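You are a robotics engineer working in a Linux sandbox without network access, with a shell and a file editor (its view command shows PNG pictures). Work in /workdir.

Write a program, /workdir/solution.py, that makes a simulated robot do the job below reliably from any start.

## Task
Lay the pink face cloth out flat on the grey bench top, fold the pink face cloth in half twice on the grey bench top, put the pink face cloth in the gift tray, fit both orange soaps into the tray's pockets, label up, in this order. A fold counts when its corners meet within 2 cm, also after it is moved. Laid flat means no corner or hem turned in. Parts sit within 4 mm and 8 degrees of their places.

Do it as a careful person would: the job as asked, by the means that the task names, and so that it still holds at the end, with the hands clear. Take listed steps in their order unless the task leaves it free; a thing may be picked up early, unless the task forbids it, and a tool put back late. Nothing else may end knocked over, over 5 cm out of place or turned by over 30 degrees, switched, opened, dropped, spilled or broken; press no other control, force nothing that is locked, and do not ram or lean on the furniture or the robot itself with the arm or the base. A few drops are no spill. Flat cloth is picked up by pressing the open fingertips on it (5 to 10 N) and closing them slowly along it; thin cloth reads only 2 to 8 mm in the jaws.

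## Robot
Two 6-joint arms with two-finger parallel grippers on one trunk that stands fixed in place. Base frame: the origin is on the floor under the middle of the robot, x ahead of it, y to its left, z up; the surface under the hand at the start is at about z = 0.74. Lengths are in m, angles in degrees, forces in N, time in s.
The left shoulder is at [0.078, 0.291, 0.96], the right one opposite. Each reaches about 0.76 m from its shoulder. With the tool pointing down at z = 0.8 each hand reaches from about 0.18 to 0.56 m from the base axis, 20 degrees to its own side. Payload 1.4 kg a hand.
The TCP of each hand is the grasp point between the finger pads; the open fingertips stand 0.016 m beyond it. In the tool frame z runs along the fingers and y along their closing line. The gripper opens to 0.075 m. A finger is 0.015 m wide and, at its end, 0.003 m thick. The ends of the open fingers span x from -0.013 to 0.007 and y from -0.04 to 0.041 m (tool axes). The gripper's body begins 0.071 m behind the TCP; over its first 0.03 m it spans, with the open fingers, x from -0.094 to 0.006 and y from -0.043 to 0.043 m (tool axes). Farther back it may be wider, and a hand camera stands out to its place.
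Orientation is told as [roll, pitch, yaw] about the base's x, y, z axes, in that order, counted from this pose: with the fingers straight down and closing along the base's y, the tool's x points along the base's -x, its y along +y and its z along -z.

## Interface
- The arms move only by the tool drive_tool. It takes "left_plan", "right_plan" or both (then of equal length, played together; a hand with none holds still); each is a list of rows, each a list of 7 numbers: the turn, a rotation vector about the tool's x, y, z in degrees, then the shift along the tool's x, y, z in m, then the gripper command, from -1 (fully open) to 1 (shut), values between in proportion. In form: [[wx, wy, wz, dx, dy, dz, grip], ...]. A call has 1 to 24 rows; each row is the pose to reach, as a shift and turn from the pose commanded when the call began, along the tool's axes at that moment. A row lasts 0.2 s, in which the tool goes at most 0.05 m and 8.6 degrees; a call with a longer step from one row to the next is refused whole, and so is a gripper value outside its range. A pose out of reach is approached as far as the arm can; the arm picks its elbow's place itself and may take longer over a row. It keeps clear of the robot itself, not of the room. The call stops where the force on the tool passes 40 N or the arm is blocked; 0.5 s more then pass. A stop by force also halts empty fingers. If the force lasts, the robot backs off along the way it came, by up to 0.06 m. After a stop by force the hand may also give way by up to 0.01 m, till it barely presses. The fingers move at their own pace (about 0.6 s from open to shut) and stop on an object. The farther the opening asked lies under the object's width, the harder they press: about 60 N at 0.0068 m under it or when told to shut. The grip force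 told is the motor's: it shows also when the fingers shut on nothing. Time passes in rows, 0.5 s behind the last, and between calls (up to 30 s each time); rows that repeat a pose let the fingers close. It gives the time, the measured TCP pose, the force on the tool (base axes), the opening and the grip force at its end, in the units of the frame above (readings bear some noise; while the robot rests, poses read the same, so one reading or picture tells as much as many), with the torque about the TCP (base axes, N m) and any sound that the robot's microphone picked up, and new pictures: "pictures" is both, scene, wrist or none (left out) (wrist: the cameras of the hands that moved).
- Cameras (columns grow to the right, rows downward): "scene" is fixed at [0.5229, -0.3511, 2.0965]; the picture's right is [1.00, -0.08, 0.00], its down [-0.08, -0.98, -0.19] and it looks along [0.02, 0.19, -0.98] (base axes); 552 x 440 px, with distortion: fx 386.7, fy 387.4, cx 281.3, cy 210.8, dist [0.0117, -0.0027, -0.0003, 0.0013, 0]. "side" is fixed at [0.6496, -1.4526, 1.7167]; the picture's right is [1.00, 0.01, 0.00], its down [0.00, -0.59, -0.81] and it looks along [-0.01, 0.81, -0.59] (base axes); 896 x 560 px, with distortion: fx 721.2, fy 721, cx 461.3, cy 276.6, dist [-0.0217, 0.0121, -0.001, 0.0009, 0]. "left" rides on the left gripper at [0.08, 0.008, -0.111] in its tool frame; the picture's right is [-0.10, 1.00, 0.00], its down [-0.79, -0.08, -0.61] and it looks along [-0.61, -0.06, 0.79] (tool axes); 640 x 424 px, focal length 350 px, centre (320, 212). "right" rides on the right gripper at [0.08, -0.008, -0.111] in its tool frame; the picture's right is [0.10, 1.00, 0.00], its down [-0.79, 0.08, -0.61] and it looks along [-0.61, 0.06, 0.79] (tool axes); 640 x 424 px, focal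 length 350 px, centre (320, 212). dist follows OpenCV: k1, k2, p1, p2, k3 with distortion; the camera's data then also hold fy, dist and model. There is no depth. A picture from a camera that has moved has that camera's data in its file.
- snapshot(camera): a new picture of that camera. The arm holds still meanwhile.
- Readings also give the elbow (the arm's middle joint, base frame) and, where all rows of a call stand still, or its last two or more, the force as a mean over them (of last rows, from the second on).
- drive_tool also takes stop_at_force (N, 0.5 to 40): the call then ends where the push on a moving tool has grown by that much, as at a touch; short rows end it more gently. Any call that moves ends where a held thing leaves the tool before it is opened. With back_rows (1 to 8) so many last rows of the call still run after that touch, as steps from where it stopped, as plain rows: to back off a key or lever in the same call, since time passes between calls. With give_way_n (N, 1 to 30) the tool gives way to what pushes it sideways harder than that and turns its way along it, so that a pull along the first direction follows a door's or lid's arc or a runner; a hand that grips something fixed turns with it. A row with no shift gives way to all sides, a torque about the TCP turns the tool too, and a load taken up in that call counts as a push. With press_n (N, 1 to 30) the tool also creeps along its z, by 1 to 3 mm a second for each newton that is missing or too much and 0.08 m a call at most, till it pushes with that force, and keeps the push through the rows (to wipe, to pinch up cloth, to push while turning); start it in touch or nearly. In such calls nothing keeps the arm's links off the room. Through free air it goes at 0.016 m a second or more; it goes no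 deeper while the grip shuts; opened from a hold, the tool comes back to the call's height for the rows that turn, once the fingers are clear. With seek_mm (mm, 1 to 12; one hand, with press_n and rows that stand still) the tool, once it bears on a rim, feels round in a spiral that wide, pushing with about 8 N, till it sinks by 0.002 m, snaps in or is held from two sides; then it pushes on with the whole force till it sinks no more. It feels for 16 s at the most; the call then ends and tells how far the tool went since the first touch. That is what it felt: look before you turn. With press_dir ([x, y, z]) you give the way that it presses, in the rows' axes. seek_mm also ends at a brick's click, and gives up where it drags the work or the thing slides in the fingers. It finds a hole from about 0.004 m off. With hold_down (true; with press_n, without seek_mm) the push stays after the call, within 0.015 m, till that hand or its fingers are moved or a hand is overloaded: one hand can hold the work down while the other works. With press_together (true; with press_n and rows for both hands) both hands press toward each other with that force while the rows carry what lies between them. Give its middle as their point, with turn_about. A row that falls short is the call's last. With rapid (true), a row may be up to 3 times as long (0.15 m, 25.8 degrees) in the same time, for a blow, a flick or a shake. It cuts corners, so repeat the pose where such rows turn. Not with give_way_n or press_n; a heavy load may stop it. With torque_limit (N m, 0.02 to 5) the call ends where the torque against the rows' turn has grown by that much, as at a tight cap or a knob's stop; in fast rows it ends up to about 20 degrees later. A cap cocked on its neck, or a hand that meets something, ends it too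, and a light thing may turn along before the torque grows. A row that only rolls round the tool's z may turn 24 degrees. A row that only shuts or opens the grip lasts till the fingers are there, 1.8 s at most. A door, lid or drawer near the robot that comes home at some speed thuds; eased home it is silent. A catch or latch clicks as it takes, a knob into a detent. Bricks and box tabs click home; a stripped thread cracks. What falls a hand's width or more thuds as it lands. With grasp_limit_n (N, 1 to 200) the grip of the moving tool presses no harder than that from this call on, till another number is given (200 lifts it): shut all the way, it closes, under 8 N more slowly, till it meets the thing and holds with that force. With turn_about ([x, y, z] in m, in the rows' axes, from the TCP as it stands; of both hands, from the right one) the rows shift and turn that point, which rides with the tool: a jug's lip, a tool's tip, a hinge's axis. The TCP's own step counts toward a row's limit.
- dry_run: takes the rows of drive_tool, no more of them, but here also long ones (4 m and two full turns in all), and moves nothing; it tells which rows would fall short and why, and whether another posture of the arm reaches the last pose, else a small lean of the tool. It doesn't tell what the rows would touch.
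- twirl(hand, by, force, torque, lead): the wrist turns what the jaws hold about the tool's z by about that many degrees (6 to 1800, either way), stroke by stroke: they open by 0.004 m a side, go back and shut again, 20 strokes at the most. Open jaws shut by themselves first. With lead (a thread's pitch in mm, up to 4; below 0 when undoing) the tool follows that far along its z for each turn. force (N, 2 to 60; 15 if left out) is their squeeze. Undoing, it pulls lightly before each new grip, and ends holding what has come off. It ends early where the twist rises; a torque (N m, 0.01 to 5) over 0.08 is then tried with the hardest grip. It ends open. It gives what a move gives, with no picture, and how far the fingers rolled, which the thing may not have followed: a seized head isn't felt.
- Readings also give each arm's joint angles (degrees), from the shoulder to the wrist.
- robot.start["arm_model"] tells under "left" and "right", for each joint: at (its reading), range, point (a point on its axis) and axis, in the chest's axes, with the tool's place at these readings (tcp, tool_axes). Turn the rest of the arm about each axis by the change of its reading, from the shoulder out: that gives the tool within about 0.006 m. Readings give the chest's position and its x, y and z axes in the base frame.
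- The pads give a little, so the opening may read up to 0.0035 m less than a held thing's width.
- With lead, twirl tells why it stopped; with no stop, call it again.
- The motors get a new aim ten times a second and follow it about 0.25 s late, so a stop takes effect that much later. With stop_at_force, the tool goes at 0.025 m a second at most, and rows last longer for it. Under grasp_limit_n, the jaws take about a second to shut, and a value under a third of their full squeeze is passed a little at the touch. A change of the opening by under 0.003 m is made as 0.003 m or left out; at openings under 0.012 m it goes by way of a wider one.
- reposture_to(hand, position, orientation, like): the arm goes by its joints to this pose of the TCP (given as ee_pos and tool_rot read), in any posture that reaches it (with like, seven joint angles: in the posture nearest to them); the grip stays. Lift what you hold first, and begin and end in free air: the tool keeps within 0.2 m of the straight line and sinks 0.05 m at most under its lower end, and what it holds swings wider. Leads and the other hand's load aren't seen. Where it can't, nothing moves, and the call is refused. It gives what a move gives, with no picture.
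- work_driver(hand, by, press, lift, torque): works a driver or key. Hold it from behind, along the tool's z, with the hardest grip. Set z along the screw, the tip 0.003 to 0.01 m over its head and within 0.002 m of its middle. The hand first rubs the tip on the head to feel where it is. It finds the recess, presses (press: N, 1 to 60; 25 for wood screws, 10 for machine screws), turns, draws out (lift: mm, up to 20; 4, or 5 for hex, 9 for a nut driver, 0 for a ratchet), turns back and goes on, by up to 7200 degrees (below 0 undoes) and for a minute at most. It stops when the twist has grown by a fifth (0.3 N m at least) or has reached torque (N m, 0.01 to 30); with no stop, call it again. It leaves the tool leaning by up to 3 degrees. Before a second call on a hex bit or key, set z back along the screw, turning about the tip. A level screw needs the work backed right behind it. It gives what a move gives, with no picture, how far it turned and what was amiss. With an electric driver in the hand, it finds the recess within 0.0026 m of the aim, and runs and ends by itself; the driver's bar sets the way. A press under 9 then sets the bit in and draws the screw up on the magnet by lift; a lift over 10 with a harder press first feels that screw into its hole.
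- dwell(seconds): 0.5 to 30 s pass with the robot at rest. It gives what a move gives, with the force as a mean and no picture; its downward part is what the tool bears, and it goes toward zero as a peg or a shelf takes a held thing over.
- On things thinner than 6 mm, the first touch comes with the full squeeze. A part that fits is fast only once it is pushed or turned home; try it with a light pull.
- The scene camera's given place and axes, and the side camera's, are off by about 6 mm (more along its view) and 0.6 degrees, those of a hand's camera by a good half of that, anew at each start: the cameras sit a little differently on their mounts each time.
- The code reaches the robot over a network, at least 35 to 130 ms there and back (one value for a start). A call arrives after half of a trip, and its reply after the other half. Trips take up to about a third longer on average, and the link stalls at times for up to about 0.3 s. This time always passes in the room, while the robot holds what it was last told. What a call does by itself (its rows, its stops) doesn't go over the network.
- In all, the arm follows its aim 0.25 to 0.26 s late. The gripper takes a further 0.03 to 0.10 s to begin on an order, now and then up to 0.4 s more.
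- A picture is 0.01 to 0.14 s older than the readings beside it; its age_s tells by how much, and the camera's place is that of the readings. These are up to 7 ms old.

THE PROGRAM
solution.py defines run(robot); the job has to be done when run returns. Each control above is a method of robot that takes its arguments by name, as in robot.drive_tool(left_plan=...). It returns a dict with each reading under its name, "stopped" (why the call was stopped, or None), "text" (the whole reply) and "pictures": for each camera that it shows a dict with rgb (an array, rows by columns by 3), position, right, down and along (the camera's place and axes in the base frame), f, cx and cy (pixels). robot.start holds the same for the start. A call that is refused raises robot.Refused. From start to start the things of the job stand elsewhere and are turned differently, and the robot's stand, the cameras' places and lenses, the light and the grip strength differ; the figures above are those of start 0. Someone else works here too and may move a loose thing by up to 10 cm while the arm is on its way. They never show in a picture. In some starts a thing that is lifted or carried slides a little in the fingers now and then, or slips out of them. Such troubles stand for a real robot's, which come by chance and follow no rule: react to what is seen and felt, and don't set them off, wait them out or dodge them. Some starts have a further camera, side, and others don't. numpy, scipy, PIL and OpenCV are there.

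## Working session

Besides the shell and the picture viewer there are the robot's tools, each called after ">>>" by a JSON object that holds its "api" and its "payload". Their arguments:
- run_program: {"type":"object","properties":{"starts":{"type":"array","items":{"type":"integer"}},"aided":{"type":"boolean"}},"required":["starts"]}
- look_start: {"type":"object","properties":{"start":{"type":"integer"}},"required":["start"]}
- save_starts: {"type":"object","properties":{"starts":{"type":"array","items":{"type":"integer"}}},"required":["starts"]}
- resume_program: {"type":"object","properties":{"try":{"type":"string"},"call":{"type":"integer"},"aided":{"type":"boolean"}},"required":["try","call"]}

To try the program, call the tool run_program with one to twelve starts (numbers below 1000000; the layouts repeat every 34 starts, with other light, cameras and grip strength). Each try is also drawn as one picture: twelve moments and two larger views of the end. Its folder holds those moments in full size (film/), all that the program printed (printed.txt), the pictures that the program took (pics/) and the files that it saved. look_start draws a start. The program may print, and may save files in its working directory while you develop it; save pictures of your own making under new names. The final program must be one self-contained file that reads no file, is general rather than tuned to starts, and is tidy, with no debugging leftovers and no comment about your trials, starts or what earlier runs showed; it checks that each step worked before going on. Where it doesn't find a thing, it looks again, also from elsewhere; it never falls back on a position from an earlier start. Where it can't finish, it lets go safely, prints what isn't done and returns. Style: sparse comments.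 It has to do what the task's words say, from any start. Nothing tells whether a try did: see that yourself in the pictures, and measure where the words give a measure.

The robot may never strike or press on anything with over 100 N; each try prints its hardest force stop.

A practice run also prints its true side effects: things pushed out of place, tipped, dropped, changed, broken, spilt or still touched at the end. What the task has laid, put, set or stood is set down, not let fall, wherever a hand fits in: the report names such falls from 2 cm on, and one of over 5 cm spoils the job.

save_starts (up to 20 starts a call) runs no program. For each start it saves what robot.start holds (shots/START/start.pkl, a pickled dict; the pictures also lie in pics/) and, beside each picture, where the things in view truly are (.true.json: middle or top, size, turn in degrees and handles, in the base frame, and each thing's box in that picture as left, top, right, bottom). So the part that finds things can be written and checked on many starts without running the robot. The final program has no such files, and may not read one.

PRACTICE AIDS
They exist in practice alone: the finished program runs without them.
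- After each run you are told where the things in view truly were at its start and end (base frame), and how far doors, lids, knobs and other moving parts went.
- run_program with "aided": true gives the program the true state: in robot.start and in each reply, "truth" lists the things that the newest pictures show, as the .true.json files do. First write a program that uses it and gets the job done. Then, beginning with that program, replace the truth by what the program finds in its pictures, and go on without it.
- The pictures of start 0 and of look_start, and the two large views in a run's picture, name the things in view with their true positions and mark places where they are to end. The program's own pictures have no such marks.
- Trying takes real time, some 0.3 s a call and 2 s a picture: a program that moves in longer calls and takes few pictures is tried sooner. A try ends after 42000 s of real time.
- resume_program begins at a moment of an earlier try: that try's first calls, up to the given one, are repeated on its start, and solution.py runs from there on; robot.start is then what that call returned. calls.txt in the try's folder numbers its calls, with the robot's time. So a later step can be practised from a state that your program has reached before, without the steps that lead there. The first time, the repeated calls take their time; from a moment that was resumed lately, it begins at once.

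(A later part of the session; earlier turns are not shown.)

```bash
cd /workdir && cat src/g_run.py && cat src/x38.py src/x50.py src/x31.py && cat src/z_dev.py
```

```text
def run(robot):
    rig = Rig(robot)
    cloth, soaps = Cloth(rig), Soaps(rig)
    left = ['folding the cloth and putting it in the tray', 'fitting the soaps']
    try:
        for step in (cloth.finish, soaps.fill):
            step()
            left.pop(0)
    except (Failed, robot.Refused) as why:
        print(f'Not done: {" and ".join(left)} ({why}).')
    try:
        cloth.let_go()
        rig.park()
    except (Failed, robot.Refused) as why:
        print(f'The hands could not be parked ({why}).')
real_run=run
def run(robot):
    dev_reply(robot.start); VAR['cap']=CAP
    Soaps.fill=lambda self:None
    put=Cloth.put_in
    def put_in(self, outline):
        if not outline.is_folded(0.5,0.5): return outline
        VAR['cap']=CAP+80; put(self, outline); raise TimeoutError
    Cloth.put_in=put_in
    try: real_run(robot)
    except TimeoutError: pass
    except Exception: log('  | EXC',traceback.format_exc()[-600:])
    log('END',NOW[0],dev_misfit())
CAP=240
def watch(self, down, end, bite):
    rig, w = self.rig, end.inward; self.spine = w
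    B = np.array([w, left_of(w)])
    def shot(tag):
        dev_state(tag, w, left_of(w))
        if 'pink face cloth' not in TRUTH: return
        c = TRUTH['pink face cloth']; true = level_pose(TRUTH['wooden gift tray']['centre'], 0.772, TRUTH['wooden gift tray']['yaw']); b = points_of(true, BED)
        pts = [(np.r_[B @ (np.array(p[:2]) - b[:2]), p[2] - 0.745] * 1000).round().astype(int).tolist() for p in c['corners']]
        log('HULL', tag, sorted(pts, key=lambda p: bearing(np.array(p[:2]) - np.mean(pts, 0)[:2]) % 360), 'tip', (B @ (tips(*rig.pose('right'))[:2] - b[:2]) * 1000).round())
    for k, stop in enumerate(DESCENT[1:-2]):
        down(stop, step=0.012, pictures='wrist'); shot(f'd{k + 1}')
    down(*DESCENT[-2:], step=0.01, hold=1, pictures='wrist'); shot('down')
    self.unroll({'right': end}, LEVEL + BED_LEVEL, bite + 0.012, draw=DRAW); rig.stay(['right'], pictures='wrist'); shot('up')
VAR['watch'] = watch
LEVEL = 0.015
real_run=run
def run(robot):
    dev_reply(robot.start); VAR['cap']=CAP
    try: real_run(robot)
    except Exception: log('  | EXC',traceback.format_exc()[-600:])
    log('END',NOW[0],dev_misfit())
CAP=420
import time, traceback
np.set_printoptions(precision=3, suppress=True, linewidth=220)
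LOG = open('log.txt', 'w'); T0 = time.time(); TRUTH = {}; NOW = [0]; VAR = {}
def log(*a): print(*a, file=LOG, flush=True)
def dev_reply(r):
    NOW[0] = r.get('time_s', NOW[0])
    soaps = []
    for t in r.get('truth') or []:
        TRUTH[t['name']] = t
        if 'guest soap' in t['name']: soaps.append(t)
    if soaps: TRUTH['soaps'] = soaps
    extra = [l for l in r['text'].split('\n') if l.startswith(('stopped', 'left hand', 'right hand', 'sound', 'heard'))]
    if extra: log('  |', str(extra)[:230])
def dev_show(rig, hands, tag):
    for h in ([hands] if isinstance(hands, str) else hands):
        p, R = rig.pose(h); L = rig.reply
        log(f"  {tag:7s} t={L['time_s']:.0f} {h[0]} p={p} e={((p - rig.arms[h].goal[0]) * 1000).round(1)} rot={np.round(L[h + '_tool_rot'])} F={np.round(L.get(h + '_mean force', L[h + '_wrist_force']))} w={L[h + '_width']} ff={L[h + '_finger_force']}")
def dev_side(rig):
    try: dev_reply(rig.robot.snapshot(camera='side'))
    except Exception: pass
def dev_outline(o):
    c = TRUTH.get('pink face cloth'); s = ''
    if c:
        oc = np.array(c['own_corners']); s = f"open={c['lies_open']} top={c['top_z']} oc={oc.round(3).tolist()}"
    log(f"LOOK t={NOW[0]:.0f}/{time.time() - T0:.0f} area={o.area / CLOTH ** 2:.2f} angles={[round(k.angle) for k in o.corners]} {s}")
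def dev_gaps(tag, u, v):
    c = TRUTH.get('pink face cloth')
    if not c: return
    oc = np.array(c['own_corners']); B = np.array([u, v])
    log('GAPS', tag, ' '.join(f"{i}-{j}:{((B @ (oc[i, :2] - oc[j, :2])) * 1000).round().astype(int).tolist()}" for i, j in ((1, 0), (2, 3), (0, 3), (1, 2))), 'z', ((oc[:, 2] - BENCH) * 1000).round().astype(int).tolist(), 'max', round(1000 * max(norm(a[:2] - b[:2]) for a in oc for b in oc)))
def which(robot):
    k = np.array(robot.start['pictures']['scene']['position'])
    return min(KEYS, key=lambda i: np.linalg.norm(KEYS[i] - k))

def dev_pose(pose): return f"{(pose[0] * 1000).round(1)} {Rot.from_matrix(pose[1]).as_euler('xyz', degrees=True).round(1)}".replace('  ', ' ')
def dev_misfit():
    t = TRUTH.get('wooden gift tray')
    if not t: return ''
    tray = level_pose(t['centre'], 0.772, t['yaw'])
    fits = [(misfit(level_pose(s['centre'], s['centre'][2], s['yaw']), tray, k), s['tilt']) for s in TRUTH.get('soaps', []) for k in (0, 1)]
    return ' '.join(f"true {(f[0][0] * 1000).round(1)} {f[0][1]:.0f} {f[1]}" for f in fits if norm(f[0][0][:2]) < 0.04) + f" tray {t['centre'][:2]} {t['yaw']}"

def dev_resync(rig):
    for h in HANDS:
        R = tool(55 * SIGN[h]); p = over((0.21, 0.53 * SIGN[h]), 0.17, R)
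        rig.reply = rig.robot.reposture_to(hand=h, position=p.tolist(), orientation=Rot.from_matrix(R @ DOWN).as_euler('xyz', degrees=True).tolist())
        rig.arms[h].sent = rig.arms[h].goal = (p, R)
def true_pairs(u, v):
    """fold 1: {hand: top - bottom}"""
    oc = np.array(TRUTH['pink face cloth']['own_corners']); k = np.argsort(-oc[:, :2] @ v); out = {}
    for h, pair in zip(HANDS, (k[:2], k[2:])):
        b, t = pair[np.argsort(oc[pair, 2])]; out[h] = (t, b)
    return out
def dev_state(tag, u, v):
    c = TRUTH['pink face cloth']; oc = np.array(c['own_corners']); B = np.array([u, v]); P = VAR.get('pairs')
    if not P: return
    r = lambda a: np.round(np.asarray(a) * 1000).astype(int).tolist()
    A, Bq, C, D = P['right'][1], P['right'][0], P['left'][0], P['left'][1]
    d = lambda i, j: r(B @ (oc[i, :2] - oc[j, :2]))
    far = norm(oc[A, :2] - oc[D, :2]) > 0.15
    log('ST', tag, f"B-A{d(Bq, A)} C-D{d(C, D)}" if far else f"B{d(Bq, A)} C{d(C, A)} D{d(D, A)} max={round(1000 * max(norm(a[:2] - b[:2]) for a in oc for b in oc))}",
        'z', r(oc[[A, Bq, C, D], 2] - BENCH), 'A', r(B @ oc[A, :2]), *(['D', r(B @ oc[D, :2])] if far else []), 'top', r(c['top_z'] - BENCH), f't={NOW[0]:.0f}')
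    SHOTS.append((NOW[0], tag, oc[[A, Bq, C, D]].tolist())); __import__('json').dump(SHOTS, open('shots.json', 'w'))
SHOTS = []
dev_gaps = dev_state
def dev_track(tag, job, u, v):
    """own corners (ordered as at the flat look) and fingertips, in u, v"""
    oc = np.array(TRUTH['pink face cloth']['own_corners'])[VAR['order']]; B = np.array([u, v])
    r = lambda a: np.round(np.asarray(a) * 1000).astype(int).tolist()
    f = lambda p: r(np.r_[B @ p[:2], p[2] - BENCH])
    log('TR', tag, 'L tip', f(tips(*job.rig.pose('left'))), 'C', f(oc[0]), 'D', f(oc[3]), 'sh', r(B @ job.shift['left']), '| R tip', f(tips(*job.rig.pose('right'))), 'B', f(oc[1]), 'A', f(oc[2]), 'sh', r(B @ job.shift['right']), 'top', r(TRUTH['pink face cloth']['top_z'] - BENCH))
def dev_order(quad):
    oc = np.array(TRUTH['pink face cloth']['own_corners'])[:, :2]
    VAR['order'] = k = [int(np.argmin(np.linalg.norm((oc - oc.mean(0)) - (q - quad.mean(0)), axis=1))) for q in quad]
    VAR['pairs'] = dict(left=(k[0], k[3]), right=(k[1], k[2]))
def dev_bite(job, spots, u, v):
    job.rig.stay(HANDS, pictures='wrist'); dev_reply(job.rig.robot.snapshot(camera='scene')); dev_track('pinch', job, u, v)
    oc = np.array(TRUTH['pink face cloth']['own_corners'])[VAR['order']]
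    log('BITE', *[f"{h[0]} gauged {(s.at - s.mark) @ u * 1000:.0f} true {265 - (oc[j, :2] - oc[i, :2]) @ u * 1000:.0f}" for (h, s), (i, j) in zip(spots.items(), ((0, 3), (1, 2)))])
def dev_view(job, tag, hand, xy, way):
    P = VAR['pairs']; oc = np.array(TRUTH['pink face cloth']['own_corners'])[[P['right'][1], P['right'][0], P['left'][0], P['left'][1]]]
    rig = job.rig; pic = dict(rig.reply['pictures'][hand]); pic['rgb'] = np.asarray(pic['rgb'], np.uint8)
    __import__('pickle').dump(dict(pic=pic, pose=rig.pose(hand), hand=hand, xy=xy + job.shift[hand], way=way, oc=oc, mounts=rig.arms[hand].mounts, floor=job.floor[hand]), open(f'view_{tag}_{NOW[0]:.0f}.pkl', 'wb'))
    log('  view', tag, hand)

def dev_tray(job, o):
    w = job.spine; c = points_of(job.tray, BED)[:2]; rel = (o.points - c) @ np.array([w, left_of(w)]).T
    log('BED along', (rel[:, 0].min() * 1000).round(), (rel[:, 0].max() * 1000).round(), 'across', (rel[:, 1].min() * 1000).round(), (rel[:, 1].max() * 1000).round(), 'area', round(o.area / CLOTH ** 2, 3), 'overhang', round(job.overhang(o.points), 3), 'tray', job.tray[0][:2].round(3))
def quiet(f):
    def g(*a, **k):
        try: return f(*a, **k)
        except (KeyError, TypeError): return None
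    return g
dev_state, dev_track, dev_order, dev_misfit = map(quiet, (dev_state, dev_track, dev_order, dev_misfit))
def dev_crease(job, quad, u, v, turns):
    if not VAR.get('crease'): return
    rig, keep, out = job.rig, dict(job.shift), []
    for corner, s, R in ((quad[1], 1, turns[1]), (quad[0], -1, turns[0])):
        spot = Spot(corner + s * 0.04 * v + 0.035 * u, corner + s * 0.035 * v, R)
        above = lambda z: job.paths({'left': [spot.stop(0.053, z)]})
        rig.travel({'left': above(0.07)['left'][0][:2]}, 0.053, then=above(0.035), hold=1)
        rig.settle(['left'], 0.003, 2); rig.stay(['left'], pictures='wrist')
        c = job.sight('left', quad, spot.mark, 0.03, z=0.011)
        out += [np.array([u, v]) @ (job.shift['left'] - keep['left']) * 1000 if c is not None else None]
        job.shift = dict(keep); rig.rise(['left'], 0.07)
    log('CREASE', out)

def dev_phase(job, tag, layers):
    if VAR.get('phase') and layers == 1 and 'uv' in VAR:
        job.rig.stay(HANDS, pictures='wrist'); dev_track(tag, job, *VAR['uv']); dev_show(job.rig, HANDS, tag)
```

```bash
cd /workdir && sed -n 240,480p src/e_cloth.py
```

```text
        if poses:
            rig.move({h: [(p + f * width / 2 * abs(R[2, 1]) * UP, R, f * width) for f in (0.3, 0.65, 1)]
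                      for h, (p, R) in poses.items()}, hold=1)
        rig.rise(HANDS, 0.1)

    def attempt(self, step, *details):
        """Make a step, let go whatever comes of it, and look again."""
        if NOW[0] > VAR['cap']: raise TimeoutError  #DEV
        try:
            step(*details)
        except (Failed, self.rig.robot.Refused) as why:
            print(f'A step was cut short: {why}')
            log('NOTE cut short', why)  #DEV
        self.let_go()
        return self.look()

    # Spreading

    def staleness(self, xy):
        return sum(norm(xy - old) < 0.03 for old in self.tried[-10:] + 4 * self.doubled)

    def hems(self, outline):
        """Pairs of corners that may be the ends of one hem: (doubt, corner, next corner), the likeliest first."""
        corners = [c for c in outline.corners if sum(norm(c.xy - old) < 0.045 for old in self.doubled) < 2]
        found = []
        for i, a in enumerate(corners):
            for b in (corners[(i + k) % len(corners)] for k in (1, 2, 3)[:len(corners) - 1]):
                length = norm(b.xy - a.xy)
                doubt = (abs(length - CLOTH) + outline.bulge(a, b)
                         + 0.002 * (max(a.angle - 100, 0) + max(b.angle - 100, 0)))
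                if doubt < 0.065 and length < CLOTH + 0.02:
                    found.append((1000 * doubt + 5 * (self.staleness(a.xy) + self.staleness(b.xy)), a, b))
        return sorted(found, key=lambda f: f[0])

    def lay_stop(self, hand, x, z):
        return self.place(0.025 + x, SIGN[hand] * (CLOTH / 2 - 0.018)), z

    def hem_holds(self, a, b):
        """Ways for both hands to take a hem by its ends: (cost, spots, orientations at the end)."""
        inward = left_of(unit(b.xy - a.xy))
        for pair, by_edge in itertools.product(((a, b), (b, a)), (True, False)):
            ends, side = dict(zip(HANDS, pair)), unit(pair[0].xy - pair[1].xy)
            square = wrap(bearing(left_of(self.ahead)) - bearing(side))
            if abs(square) > 92:
                continue
            if by_edge:
                places = {h: c.xy - SIGN[h] * 0.018 * side + 0.012 * inward for h, c in ends.items()}
                options = {h: grasps(h, places[h] + self.shift[h], along(inward, 7), 20) for h in HANDS}
            else:
                places = {h: c.xy + 0.02 * c.inward for h, c in ends.items()}
                options = {h: grasps(h, places[h] + self.shift[h], across(c.inward), 40) for h, c in ends.items()}
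            for hand in HANDS:
                xy, z = self.lay_stop(hand, 0, 0)
                finals = [tool(yaw_of(R) + square, 12) for _, R in options[hand]]
                options[hand] = [o for o, R in zip(options[hand], finals)
                                 if abs(wrap(yaw_of(R) - bearing(xy - base_of(hand)[:2]))) < 106]
            found = pair_of_grasps(places, options, 0.025)
            if found:
                cost, turns = found
                spots = {h: Spot(places[h] + 0.016 * inward, c.xy, turns[h], inward) if by_edge
                         else Spot(places[h], c.xy, turns[h]) for h, c in ends.items()}
                cost = (0.2 * cost + 0.1 * abs(square) + 0.5 * max(abs(square) - 68, 0)
                        + (0 if by_edge else 15 + 20 * (pair[0] is b)))
                yield cost, spots, {h: tool(yaw_of(turns[h]) + square, 12) for h in HANDS}

    def hang_and_lay(self, outline, spots, turns):
        """Lift a hem till the cloth hangs free, then draw it down flat toward the robot."""
        log('LAY', 'corner' if spots['left'].inward is None else 'edge', *[s.mark.round(2) for s in spots.values()])  #DEV

        def ways(*stops):
            return {h: [self.lay_stop(h, share * x, z) for x, z in stops] for h in HANDS}

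        share = 1.0
        while share > 0.75 and max(norm(way[0][0] + self.shift[h] - base_of(h)[:2])
                                   for h, way in ways((0.34, 0)).items()) > 0.73:
            share -= 0.02

        self.tried += [s.mark for s in spots.values()]
        if not (self.pinch(outline.points, spots, 0.044)
                and self.carry({h: [(s.at, 0.04)] for h, s in spots.items()}, {h: s.R for h, s in spots.items()})):
            return
        # A thick hold may be a crease and not a corner: it is used only when met for the second time.
        doubled = [h for h in spots if self.rig.width(h) > 0.0056]
        if doubled and not self.doubled:
            log('NOTE doubled')  #DEV
            self.doubled = [spots[h].mark for h in doubled]
            return
        self.doubled = 2 * [self.place(0, SIGN[h] * CLOTH / 2) for h in doubled]
        if self.carry(ways((0.15, 0.2), (0.26, 0.31), (0.34, 0.295)), turns, 0.03, hold=3):
            self.carry(ways((0.34, 0.275), (0.34, 0.275), (0.25, 0.24), (0.16, 0.165), (0.095, 0.09), (0.06, 0.055),
                            (0.035, 0.032), (0.015, 0.017), (0, 0.008)), turns, 0.12, rapid=True)

    def drags_to_bring(self, outline, a, b):
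        """Drags by either end of a hem, costed by how well it then lies for both hands."""
        drags = []
        for corner, other, sign in ((a, b, 1), (b, a, -1)):
            for x in np.arange(0.0, 0.26, 0.03):
                for y in np.arange(-0.13, 0.2, 0.03):
                    to = self.place(x, y)
                    swing, buckle = swing_of(corner.xy, outline.centre, to)
                    if buckle < 20 and norm(to - corner.xy) > 0.05:
                        end = to + rz(math.radians(swing))[:2, :2] @ (other.xy - corner.xy)
                        cost = (norm(to - self.place(0.04, 0.13 * sign)) ** 2
                                + norm(end - self.place(0.04, -0.13 * sign)) ** 2
                                + 20 * min((end - self.near) @ self.ahead + 0.03, 0) ** 2)
                        drags.append((cost + 0.01 * self.staleness(corner.xy) + 0.001 * buckle, corner, to))
        return drags

    def drags_to_open(self, outline):
        """Long outward drags, by the corners that look most like the cloth's own."""
        drags = []
        for corner in outline.corners:
            for x, y, cost in ((-0.03, 0.12, 0), (-0.03, 0.04, 3), (0, -0.12, 15), (0.24, 0.17, 45), (0.2, -0.1, 55)):
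                to = self.place(x, y)
                way = to - corner.xy
                if norm(way) > 0.08:
                    cost += (2 * max(corner.angle - 100, 0) + 15 * self.staleness(corner.xy)
                             + 20 * unit(way) @ corner.inward + 250 * (corner.xy - outline.centre) @ self.ahead
                             + 200 * max(0.23 - norm(way), 0) + 1.5 * swing_of(corner.xy, outline.centre, to)[1])
                    drags.append((cost, corner, to))
        return drags

    def within_reach(self, drags):
        """For each corner its cheapest drag that a hand can make: (hand, spot, where to)."""
        options, done = {}, set()
        for _, corner, to in sorted(drags, key=lambda d: d[0]):
            at = corner.xy + 0.02 * corner.inward
            if corner not in options:
                options[corner] = [(*o, h) for h in HANDS
                                   for o in grasps(h, at + self.shift[h], across(corner.inward), 60)[:1]]
            usable = [o for o in options[corner] if norm(to - base_of(o[2])[:2]) < 0.62]
            if usable and corner not in done:
                done.add(corner)
                _, R, hand = min(usable, key=lambda o: o[0])
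                yield hand, Spot(at, corner.xy, R), to

    def drag(self, outline, hand, spot, to):
        self.tried.append(spot.mark)
        log('PULL', hand, spot.mark, to)  #DEV
        if self.pinch(outline.points, {hand: spot}, 0.044, 3):
            way, azimuth = to - spot.mark, bearing(to - base_of(hand)[:2])
            yaw = wrap(yaw_of(spot.R) - azimuth) + swing_of(spot.mark, outline.centre, to)[0]
            if self.carry({hand: [(spot.at + 0.15 * way, 0.04)]}, {hand: spot.R}, 0.03):
                self.doubled = []
                self.carry({hand: [(spot.at + 0.9 * way, 0.025), (spot.at + way, 0.007)]},
                           {hand: tool(azimuth + np.clip(yaw, -95, 95))}, 0.03)

    def shake_out(self, outline):
        """Lift the cloth by one point till it hangs free, and draw it down over the work area."""
        holds = []
        for corner, depth in itertools.product(outline.corners, (0.025, 0.045, 0.07)):
            at = corner.xy + depth * corner.inward
            inside, outside = -self.overhang(at), (abs(self.in_tray(at)) - TRAY[:2]).max()
            for hand in HANDS if max(inside, outside) > 0.033 else ():
                holds += [(cost + 600 * depth + 25 * self.staleness(corner.xy), hand, Spot(at, corner.xy, R), inside > 0)
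                          for cost, R in grasps(hand, at + self.shift[hand], across(corner.inward), 60)[:1]]
        if not holds:
            raise Failed('no hand can pinch the cloth')
        _, hand, spot, on_bed = min(holds, key=lambda h: h[0])
        log('SHAKE', hand, spot.at, on_bed)  #DEV
        self.tried.append(spot.mark)
        self.doubled = []
        base, near = base_of(hand)[:2], self.place(0, 0.05 * SIGN[hand] - 0.03)
        far = near + 0.22 * self.ahead
        far = base + min(norm(far - base), 0.62) * unit(far - base)
        turn = {hand: tool(bearing(far - base))}
        if (self.pinch(outline.points, {hand: spot}, 0.044, 3, level=BED_LEVEL * on_bed)
                and self.carry({hand: [(spot.at, 0.1)]}, {hand: spot.R})
                and self.carry({hand: [(spot.at, 0.33), (far, 0.4)]}, turn, 0.035, hold=4)):
            self.carry({hand: [(far, 0.3), ((far + near) / 2, 0.1), (near, 0.025), (near, 0.007)]}, turn, 0.035)

    def moves(self, outline):
        """The moves that may spread the cloth further, the best first."""
        hems = self.hems(outline) if outline.area > 0.56 * CLOTH ** 2 else []
        holds = [(doubt + cost, *hold) for doubt, *hem in hems[:4] for cost, *hold in self.hem_holds(*hem)]
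        log('  holds', [round(h[0]) for h in holds], [round(h[0]) for h in hems])  #DEV
        for cost, *hold in sorted(holds, key=lambda h: h[0])[:3]:
            if cost < hems[0][0] + 55:
                yield self.hang_and_lay, *hold
        for drags in [self.drags_to_bring(outline, *hem[1:]) for hem in hems[:1]] + [self.drags_to_open(outline)]:
            for drag in self.within_reach(drags):
                yield self.drag, *drag
        yield self.shake_out,

    def spread(self, outline, tangled):
        """Work on the cloth till it lies flat where both hands can fold it."""
        stuck, best, idle = 0, 0.0, 6 * tangled
        for _ in range(40):
            if outline.is_flat() and self.near_corners(outline):
                return outline
            if outline.area > best + 0.002:
                best, idle = outline.area, idle * (not best)
            if idle > 5 or self.touches_tray(outline):
                moves, best, idle = [(self.shake_out,)], 0.0, -1
            else:
                moves = list(itertools.islice(self.moves(outline), stuck // 2 + 1))
            move, *details = moves[stuck // 2 % len(moves)]
            before, outline = outline, self.attempt(move, outline, *details)
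            stuck, idle = stuck + 1 if outline.is_like(before) else 0, idle + 1
        raise Failed('the cloth does not lie flat')

    # Folding

    def frame_of(self, outline, ahead=None):
        """The outline's corners, near left, near right, far right, far left, and its axes."""
        quad = outline.quad()
        quad = np.roll(quad, -int(np.argmin((quad + np.roll(quad, -1, 0)) @ (self.ahead if ahead is None else ahead))), 0)
        return quad, unit(quad[2] + quad[3] - quad[0] - quad[1]), unit(quad[0] + quad[3] - quad[1] - quad[2])

    def steady(self, hand, *poses, least=-12):
        """Orientations of one pitch for the fingertips at places (xy, yaw, roll), or None."""
        for pitch in sorted(range(least, 45, 2), key=abs):
            turns = [tool(yaw, pitch, roll) for _, yaw, roll in poses]
            places = [xy + self.shift[hand] for xy, *_ in poses]
            if all(reaches(hand, over(xy + k * unit(xy - base_of(hand)[:2]), z, R), R)
                   for xy, R in zip(places, turns) for k, z in ((-0.006, -0.02), (0.012, 0), (0.012, 0.04))):
                return turns
        return None

    def near_corners(self, outline):
        """The pinches for the first fold, if the flat cloth lies well for it."""
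        quad, u, v = self.frame_of(outline)
        if norm((quad[0] + quad[1]) / 2 - self.near) > 0.07 or u @ self.ahead < 0.95:
            return None
        spots = {}
        for hand, corner in zip(HANDS, quad):
            s = SIGN[hand]
            at, yaw = corner - s * 0.022 * v + 0.036 * u, bearing(-s * v)
            turns = self.steady(hand, (at - 0.019 * u, yaw, s * 5), (corner - s * 0.022 * v + 0.13 * u, yaw, 0), least=14)
            if not turns:
                return None
            spots[hand] = Spot(at, corner, turns[1], u, 0.003)
        return spots

    def unroll(self, pins, level, width, rock=0.0, sweep=0.0, draw=0.0):
        """Undo a pinch: one finger pins the layers down while the other lets their edge out.

        The pinning finger leaves by a `sweep` over the edge, which lays it down if it still stands.
        """
        def stop(spot, w, z, out):
            xy, *rest = spot.stop(w, z, rock * w)
```

```bash
cd /workdir && cat src/c_rig.py; cat q.py; cat gap.py; cat src/x44.py src/x45.py; cat mk43.py; sed -n 1,20p src/x43.py
```

```text
# ---------------------------------------------------------------- motion

class Arm:
    """What one arm was told, what it is meant to do, and how it lags."""

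    def __init__(self, pose, width):
        self.sent = self.goal = pose
        self.width = width
        self.adrift = False
        self.side = np.zeros(6)
        self.lead = np.array([-FRICTION, FRICTION])
        self.mounts = []
        self.grey = None


class Rig:
    """Moves the hands through absolute poses, leading each joint by its friction."""

    def __init__(self, robot):
        self.robot = robot
        self.reply = robot.start
        self.scene = None, None
        self.has_side = 'side' in self.reply.get('pictures', {})
        self.arms = {h: Arm(self.pose(h), 0.0 if self.squeeze(h) > 3 else self.width(h)) for h in HANDS}
        for hand in HANDS:
            if hand in self.reply.get('pictures', {}):
                self.hand_view(hand)

    def pose(self, hand):
        R = Rot.from_euler('xyz', self.reply[hand + '_tool_rot'], degrees=True).as_matrix() @ DOWN
        return np.array(self.reply[hand + '_ee_pos'], float), R

    def width(self, hand):
        return self.reply[hand + '_width']

    def squeeze(self, hand):
        return self.reply[hand + '_finger_force']

    def aims(self, hand, poses, push):
        arm = self.arms[hand]
        before, aims = inverse(hand, *arm.goal), []
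        for p, R, width in poses:
            q = inverse(hand, p, R)
            if q is not None and before is not None:
                arm.side = np.clip(arm.side + (q - before) / math.radians(0.25), -1, 1)
                lead = arm.lead.mean(0) + arm.side * (arm.lead[1] - arm.lead[0]) / 2
                if push:
                    lead = lead - push * forward(hand, q)[2][2] / STIFFNESS
                p, R, _ = forward(hand, q + lead)
            aims.append((p, R, width))
            before = q
        return aims

    @staticmethod
    def subdivide(starts, paths, step, degrees):
        rows, now = {h: [] for h in paths}, dict(starts)
        for stops in zip(*paths.values()):
            legs, count = {}, 1
            for hand, stop in zip(paths, stops):
                p0, R0, w0 = now[hand]
                now[hand] = p, R, w = [old if new is None else new for old, new in zip(now[hand], stop)]
                legs[hand] = p0, R0, w0, p - p0, turn_between(R0, R), w - w0
                count = max(count, math.ceil(norm(p - p0) / step - 1e-6),
                            math.ceil(math.degrees(norm(legs[hand][4])) / degrees - 1e-6))
            for hand, (p0, R0, w0, dp, dr, dw) in legs.items():
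                rows[hand] += [(p0 + f * dp, R0 @ turn_of(f * dr), w0 + f * dw)
                               for f in np.arange(1, count + 1) / count]
        return rows

    def plans(self, rows):
        plans = {}
        for hand, poses in rows.items():
            (p0, R0), before = self.arms[hand].sent, np.zeros(3)
            plan = plans[hand + '_plan'] = []
            for p, R, width in poses:
                turn = np.degrees(turn_between(R0, R))
                before = min((turn, turn - 360 * unit(turn)), key=lambda t: norm(t - before))
                plan.append(np.r_[before, R0.T @ (p - p0), np.clip(round(1 - 2 * width / SPAN, 4), -1, 1)].tolist())
        return plans

    def feasible(self, rows):
        sparse = {h: r[::-math.ceil(len(r) / 24)][::-1] for h, r in rows.items()}
        text = self.robot.dry_run(**self.plans(sparse))['text']
        if 'fall short' in text: log('  | DRY', text[:200])  #DEV
        return 'fall short' not in text

    def move(self, paths, step=0.03, push=0.0, hold=0, check=False, pictures=None, **options):
        """Play paths of (position, orientation, opening), None keeping a value; True if not cut short."""
        arms = {h: self.arms[h] for h in paths}
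        sides = {h: a.side for h, a in arms.items()}
        pace = 3 if options.get('rapid') else 1
        poses = self.subdivide({h: (*a.goal, a.width) for h, a in arms.items()}, paths, step, 7.5 * pace)
        aims = {h: self.aims(h, poses[h], push) for h in arms}
        rows = self.subdivide({h: (*a.sent, a.width) for h, a in arms.items()}, aims, 0.049 * pace, 8.4 * pace)
        if check and not self.feasible(rows):
            for hand, arm in arms.items():
                arm.side = sides[hand]
            return False
        rows = {h: r + r[-1:] * hold for h, r in rows.items()}
        left = len(next(iter(rows.values())))
        while left:
            done = min(left, 24)
            extra = {'pictures': pictures} if pictures and done == left else {}
            self.reply = self.robot.drive_tool(**self.plans({h: r[:done] for h, r in rows.items()}),
                                               **options, **extra)
            dev_reply(self.reply)  #DEV
            short = re.findall(r'out of reach.*?row (\d+).*?short by ([\d.]+) m', self.reply['text'])
            if short:
                done = min(int(row) for row, _ in short)
            for hand, arm in arms.items():
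                *arm.sent, arm.width = rows[hand][done - 1]
                arm.adrift |= bool(short)
            if self.reply['stopped'] or any(float(by) > 0.003 for _, by in short):
                for hand, arm in arms.items():
                    arm.goal, arm.side = self.pose(hand), np.zeros(6)
                    if self.reply['stopped']:
                        arm.sent = arm.goal
                return False
            rows, left = {h: r[done:] for h, r in rows.items()}, left - done
        for hand, arm in arms.items():
            arm.goal = poses[hand][-1][:2]
        return True

    def stay(self, hands, rows=1, **options):
        return self.move({h: [(None, None, None)] * rows for h in hands}, **options)

    def grip(self, hands, width, **options):
        return self.move({h: [(None, None, width)] for h in hands}, **options)

    def travel(self, goals, width=None, then=None, **options):
        """Go to poses through free air along the joints' own arcs, and on through `then`."""
        paths = {}
        for hand, goal in goals.items():
            q0, q1 = inverse(hand, *self.arms[hand].goal), inverse(hand, *goal)
            paths[hand] = [(*goal, width)] if q0 is None else (q0, q1)
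        count = 1
        for hand, ends in paths.items():
            if len(ends) == 2:
                (p0, R0), (p1, R1) = self.arms[hand].goal, goals[hand]
                count = max(count, math.ceil(norm(p1 - p0) / 0.037),
                            math.ceil(math.degrees(norm(turn_between(R0, R1))) / 7))
        for hand, ends in paths.items():
            if len(ends) == 2:
                floor = min(self.arms[hand].goal[0][2], goals[hand][0][2])
                steps = [forward(hand, ends[0] + (ends[1] - ends[0]) * k / count)[:2] for k in range(1, count + 1)]
                paths[hand] = [(np.r_[p[:2], max(p[2], floor)], R, width) for p, R in steps]
            else:
                paths[hand] = ends * count
            paths[hand] += then[hand] if then else []
        return self.move(paths, step=0.044, check=True, **options)

    def settle(self, hands, within=0.002, tries=3, **options):
        """Work off what the joints' friction has left of the error."""
        for _ in range(tries):
            astray = []
            for hand in hands:
                arm, now = self.arms[hand], self.pose(hand)
                if norm(now[0] - arm.goal[0]) < within and norm(turn_between(now[1], arm.goal[1])) < 0.02:
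                    continue
                wanted, reached = inverse(hand, *arm.goal), inverse(hand, *now)
                if wanted is None or reached is None:
                    continue
                astray.append(hand)
                for j, error in enumerate(wanted - reached):
                    if abs(error) > math.radians(0.07):
                        if abs(arm.side[j]) > 0.9:
                            arm.lead[int(arm.side[j] > 0), j] += 0.9 * error
                        arm.side[j] = math.copysign(1, error)
                arm.lead = np.clip(arm.lead, np.array([-FRICTION, FRICTION]) - 0.025,
                                   np.array([-FRICTION, FRICTION]) + 0.025)
            if not astray:
                break
            self.stay(hands, 2, **options)

    def rise(self, hands, height, width=None):
        """Straight up until the fingertips are that high."""
        paths = {}
        for hand in hands:
            p, R = self.arms[hand].goal
            end = tips(p, R)
            if end[2] < BENCH + height - 0.002:
                paths[hand] = [(*leaning(hand, end[:2], height, R), width)]
        return self.move(paths) if paths else True

    def park(self, hands=HANDS):
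        """Out of the way at the sides, with open fingers."""
        goals = {}
        for hand in hands:
            R = tool(55 * SIGN[hand])
            goal = over((0.21, 0.53 * SIGN[hand]), 0.17, R), R
            if norm(self.arms[hand].goal[0] - goal[0]) > 0.01:
                goals[hand] = goal
        self.rise(goals, 0.1)
        if goals and not self.travel(goals, SPAN):
            for hand in goals:
                self.arms[hand].adrift = True
        for hand, (p, R) in goals.items():
            arm = self.arms[hand]
            if arm.adrift:
                rpy = Rot.from_matrix(R @ DOWN).as_euler('xyz', degrees=True)
                try:
                    self.reply = self.robot.reposture_to(hand=hand, position=p.tolist(), orientation=rpy.tolist())
                except self.robot.Refused:
                    continue
                dev_show(self, hand, 'reposture')  #DEV
                arm.sent = arm.goal = self.pose(hand) if self.reply['stopped'] else (p, R)
                arm.side, arm.adrift = np.zeros(6), False

    def hand_view(self, hand):
        """The hand camera's picture in the last reply, placed by the fingertips that it shows."""
        if hand not in self.reply.get('pictures', {}):
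            self.stay([hand], pictures='wrist')
        arm, view = self.arms[hand], View(self.reply['pictures'][hand])
        p, R = self.pose(hand)
        if self.width(hand) > 0.035 and self.squeeze(hand) < 2:
            error = view.mount_error(p, R, self.width(hand))
            if error is not None:
                arm.mounts.append(error)
        if arm.mounts:
            view.at = view.at + R @ np.median(arm.mounts, 0)
        view.hide_gripper(p, R, self.width(hand))
        view.balance()
        return view

    def fixed_view(self, camera='scene'):
        reply = self.robot.snapshot(camera=camera)
        dev_reply(reply)  #DEV
        view = View(reply['pictures'][camera])
        ahead = [[0.3, -0.3, BENCH], [0.75, -0.3, BENCH], [0.75, 0.35, BENCH], [0.3, 0.35, BENCH]]
        region = cv2.fillConvexPoly(np.zeros_like(view.seen), view.pixels(ahead).astype(np.int32), 1)
        view.balance(region > 0)
        return view

    def outlooks(self):
        """Views of the bench: the scene camera's first, then those from elsewhere."""
        self.park()
        if self.scene[0] is not self.reply:
            self.scene = self.reply, self.fixed_view()
        yield self.scene[1]
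        yield self.fixed_view()
        if self.has_side:
            yield self.fixed_view('side')
        for y in (0.25, 0.0):
            for hand in HANDS:
                R = tool(0, 55)
                if self.travel({hand: leaning(hand, (0.4, y * SIGN[hand]), 0.4, R)}, hold=1, pictures='wrist'):
                    view = self.hand_view(hand)
                    self.park()
                    yield view

    def search(self, finder, what):
        for view in self.outlooks():
            found = finder(view)
            if found:
                return found
        raise Failed(f'{what} is not to be seen')
import re,glob,sys,numpy as np
def nums(s): return [float(x) for x in re.findall(r'-?\d+\.?\d*',s)]
def rows(runs):
  out=[]
  for r in runs:
    for f in sorted(glob.glob(f'runs/{r}_start*/log.txt')):
        c=dict(name=f.split('/')[1].replace('_start','_'),notes=[]); ph=None
        for l in open(f):
            l=l.rstrip().replace('np.float64','')
            if l in('FOLD1','FOLD2','STOW'): ph=l
            if l.startswith(('NOTE','SHAKE','SLIDE')) or 'stopped in' in l: c['notes'].append((ph or '-')[-1]+':'+l.replace('NOTE ','').strip(" |['")[:12])
            if l.startswith('ST '):
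                t=l.split()[1]; n=nums(l.split(t)[1].replace('B-A','').replace('C-D',''))
                if t=='fold1': c['f1']=np.array(n[:4])
                elif 'max=' in l and (t=='fold2' or t not in c or t=='stow'): c[t]=np.array(n[:6]); c[t+'m']=n[6]; c[t+'z']=n[7:11]
            if l.startswith('BED'): c['bed']=nums(l)
            if ph=='STOW' and l.startswith('  pinch'): c['w']=float(re.search(r'w=([\d.]+)',l)[1])*1000; c['ez']=nums(l.split('e=')[1])[2]
            if ph=='STOW' and l.startswith('  gauge'): c['g']=nums(l)
            if ph=='STOW' and l.startswith('  LEVEL'): c['lev']=nums(l)[1:]
        out.append(c)
  return out
f=lambda v:' '.join(f'{int(round(x)):3d}' for x in v)
if __name__=='__main__':
  R=rows(sys.argv[1:])
  for c in R:
    if 'stow' in c: print(c['name'],'f1',f(c['f1']),'|f2',f(c['fold2']),f"m{c['fold2m']:.0f}",'|d',f(c['stow']-c['fold2']),f"M{c['stowm']:.0f}",'|held',f(c['held']),f"w{c['w']:.1f} ez{c['ez']:.0f} ar{c['bed'][4]:.3f}",*c['notes'])
    else: print(c['name'],'f1',f(c.get('f1',[])),'|f2',f(c.get('fold2',[])),*c['notes'])
  S=[c for c in R if 'stow' in c and c['stowm']<35]
  for k,v in (('f1',[c['f1'] for c in S]),('f2',[c['fold2'] for c in S]),('d',[c['stow']-c['fold2'] for c in S]),('fin',[c['stow'] for c in S]),('bed',[c['bed'][:4] for c in S])):
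    print(k.ljust(4),np.round(np.mean(v,0),1).tolist(),np.round(np.std(v,0),1).tolist())
  v=np.array([c['stow'] for c in S]); CD=v[:,2:4]-v[:,4:6]; CB=v[:,2:4]-v[:,0:2]
  print('fin CD',CD.mean(0).round(1),CD.std(0).round(1),'CB',CB.mean(0).round(1),CB.std(0).round(1),'ok',sum(c['stowm']<=20 for c in S),'of',len(R))
import sys,re,json,itertools,numpy as np
rows={228:[[0.609,-0.172,0.752],[0.602,-0.176,0.748],[0.596,-0.153,0.75],[0.614,-0.163,0.773]],
229:[[0.559,-0.312,0.773],[0.565,-0.327,0.757],[0.565,-0.327,0.749],[0.561,-0.318,0.748]],
231:[[0.524,-0.332,0.768],[0.52,-0.346,0.757],[0.515,-0.346,0.748],[0.514,-0.335,0.748]],
232:[[0.529,-0.346,0.767],[0.518,-0.347,0.756],[0.521,-0.347,0.748],[0.541,-0.353,0.748]],
233:[[0.495,-0.539,0.767],[0.487,-0.556,0.766],[0.493,-0.556,0.754],[0.492,-0.559,0.748]],
234:[[0.422,-0.492,0.77],[0.403,-0.488,0.752],[0.417,-0.487,0.75],[0.428,-0.488,0.748]],
235:[[0.522,-0.189,0.77],[0.516,-0.205,0.759],[0.511,-0.205,0.754],[0.513,-0.194,0.748]],
236:[[0.559,-0.349,0.768],[0.557,-0.357,0.763],[0.552,-0.355,0.748],[0.559,-0.345,0.748]],
237:[[0.49,-0.341,0.764],[0.48,-0.348,0.762],[0.491,-0.345,0.748],[0.489,-0.34,0.775]],
238:[[0.574,-0.295,0.772],[0.572,-0.298,0.765],[0.556,-0.308,0.749],[0.57,-0.304,0.748]],
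239:[[0.475,-0.348,0.755],[0.486,-0.34,0.759],[0.475,-0.331,0.772],[0.468,-0.342,0.748]]}
for k,c in rows.items():
    c=np.array(c)*1000
    print(k,'xy',round(max(np.linalg.norm(a[:2]-b[:2]) for a,b in itertools.combinations(c,2)),1),'3d',round(max(np.linalg.norm(a-b) for a,b in itertools.combinations(c,2)),1))
def run(robot):
    try:
        rig, job, o = setup(robot); hand = 'right'
        quad, u, v = job.frame_of(o, job.spine); c = quad.mean(0)
        dev_state('start', u, v); log('u', bearing(u))
        at = (quad[1] + quad[0]) / 2 + 0.042 * u
        level = 0.012
        for k in range(4):
            R = grasps(hand, at + job.shift[hand], [(bearing(u) - 90, 0)], 20)[0][1]
            spot = Spot(at, at, R)
            ok = job.hover(o.points, {hand: spot}, 0.05, 3, 0.06) if k == 0 else job.carry({hand: [(at, 0.04, 0.05)]}, {hand: R})
            job.carry({hand: [(at, BED_LEVEL + level, 0.05)]}, {hand: R}, 0.008, hold=1); dev_show(rig, hand, 'at')
            job.carry({hand: [(at, BED_LEVEL + level, w) for w in np.linspace(0.05, 0.013, 9)] + [(at, BED_LEVEL + level, 0)]}, {hand: R}, hold=3, pictures='wrist')
            job.carry({hand: [(at, 0.05)]}, {hand: R}, pictures='wrist'); dev_state('held', u, v); log('level', level, rig.width(hand))
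            if 0.0062 < rig.width(hand) < 0.0098: break
            level += 0.004 if rig.width(hand) > 0.008 else -0.004
            job.carry({hand: [(at, 0.025), (at, 0.025, 0.05)]}, {hand: R}, hold=1)
        w = left_of(job.ahead); turn = {hand: tool(0)}
        far, near = job.place(0.08, 0.1), job.place(0.08, -0.11)
        job.carry({hand: [(at + 0.03 * u, 0.12)]}, {hand: spot.R}, pictures='wrist'); dev_state('up', u, v)
        job.carry({hand: [(at + 0.06 * u, 0.3), (far, 0.3)]}, turn, 0.035, hold=4); rig.fixed_view(); dev_side(rig); dev_state('hang', u, v)
        job.carry({hand: [(far, 0.22), (far + 0.25 * (near - far), 0.13), (far + 0.6 * (near - far), 0.05), (near, 0.02)]}, turn, 0.025)
        job.let_go(); o = job.look(); dev_side(rig)
    except Exception: log('  | EXC',traceback.format_exc()[-600:])
    log('END',NOW[0])
def run(robot):
    try:
        rig, job, o = setup(robot)
        quad, u, v = job.frame_of(o, job.spine); c = quad.mean(0)
        dev_state('start', u, v); log('u', bearing(u))
        inward = unit(u - v); at = quad[0] + 0.033 * inward
        cost, R, hand = min(((*g, h) for h in HANDS for g in grasps(h, at, across(inward), 60)[:1]), key=lambda g: g[0])
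        log(hand, cost)
        spot = Spot(at, quad[0], R)
        ok = job.skim(o.points, {hand: spot}, 4, BED_LEVEL)
        rig.stay([hand], pictures='wrist')
        s = SIGN[hand]; turn = {hand: tool(0)}
        far, near = job.place(0.1, -0.1 * s), job.place(0.1, 0.13 * s)
        job.carry({hand: [(at, 0.12)]}, {hand: spot.R}, pictures='wrist'); dev_state('up', u, v)
        job.carry({hand: [(at, 0.33), (far, 0.35)]}, turn, 0.035, hold=4); rig.fixed_view(); dev_side(rig); dev_state('hang', u, v)
        job.carry({hand: [(far, 0.27), (far + 0.25 * (near - far), 0.15), (far + 0.6 * (near - far), 0.06), (near, 0.015)]}, turn, 0.03)
        job.let_go(); o = job.look(); dev_side(rig)
    except Exception: log('  | EXC',traceback.format_exc()[-600:])
    log('END',NOW[0])
import json,glob,sys
C=[]
for r in ('057_start342','058_start219','058_start218','058_start220','056_start206','056_start131','062_start693','056_start108','056_start205','056_start110'):
    C.append([s[2] for s in json.load(open(f'runs/{r}/shots.json')) if s[1]=='stow'][0])
open('src/x43d.py','w').write('CASES=np.array('+json.dumps(C)+')\n')
def setup(robot):
    dev_reply(robot.start); VAR['cap'] = 1e9
    rig = Rig(robot); job = Cloth(rig); dev_resync(rig)
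    for h in HANDS: rig.arms[h].width = SPAN
    o = job.look()
    oc = np.array(TRUTH['pink face cloth']['own_corners'])
    case = min(CASES, key=lambda c: norm(c.mean(0) - oc.mean(0)))
    A, B, C, D = min(itertools.permutations(range(4)), key=lambda p: norm(oc[list(p)] - case))
    VAR['pairs'] = dict(left=(C, D), right=(B, A))
    dirs = [heading(bearing(job.tray[1][:, 0]) + t) for t in (0, 90, 180, 270)]
    job.spine = max(dirs, key=lambda u: (o.centre - oc.mean(0)[:2]) @ (u + left_of(u)))
    return rig, job, o
def run(robot):
    try:
        rig, job, o = setup(robot); hand = 'right'
        quad, u, v = job.frame_of(o, job.spine); c = quad.mean(0)
        dev_state('start', u, v); dev_tray(job, o)
        def shot(tag):
            rig.stay([hand], pictures='wrist'); dev_state(tag, u, v); dev_show(rig, hand, tag)
        az = bearing(c - base_of(hand)[:2])
```

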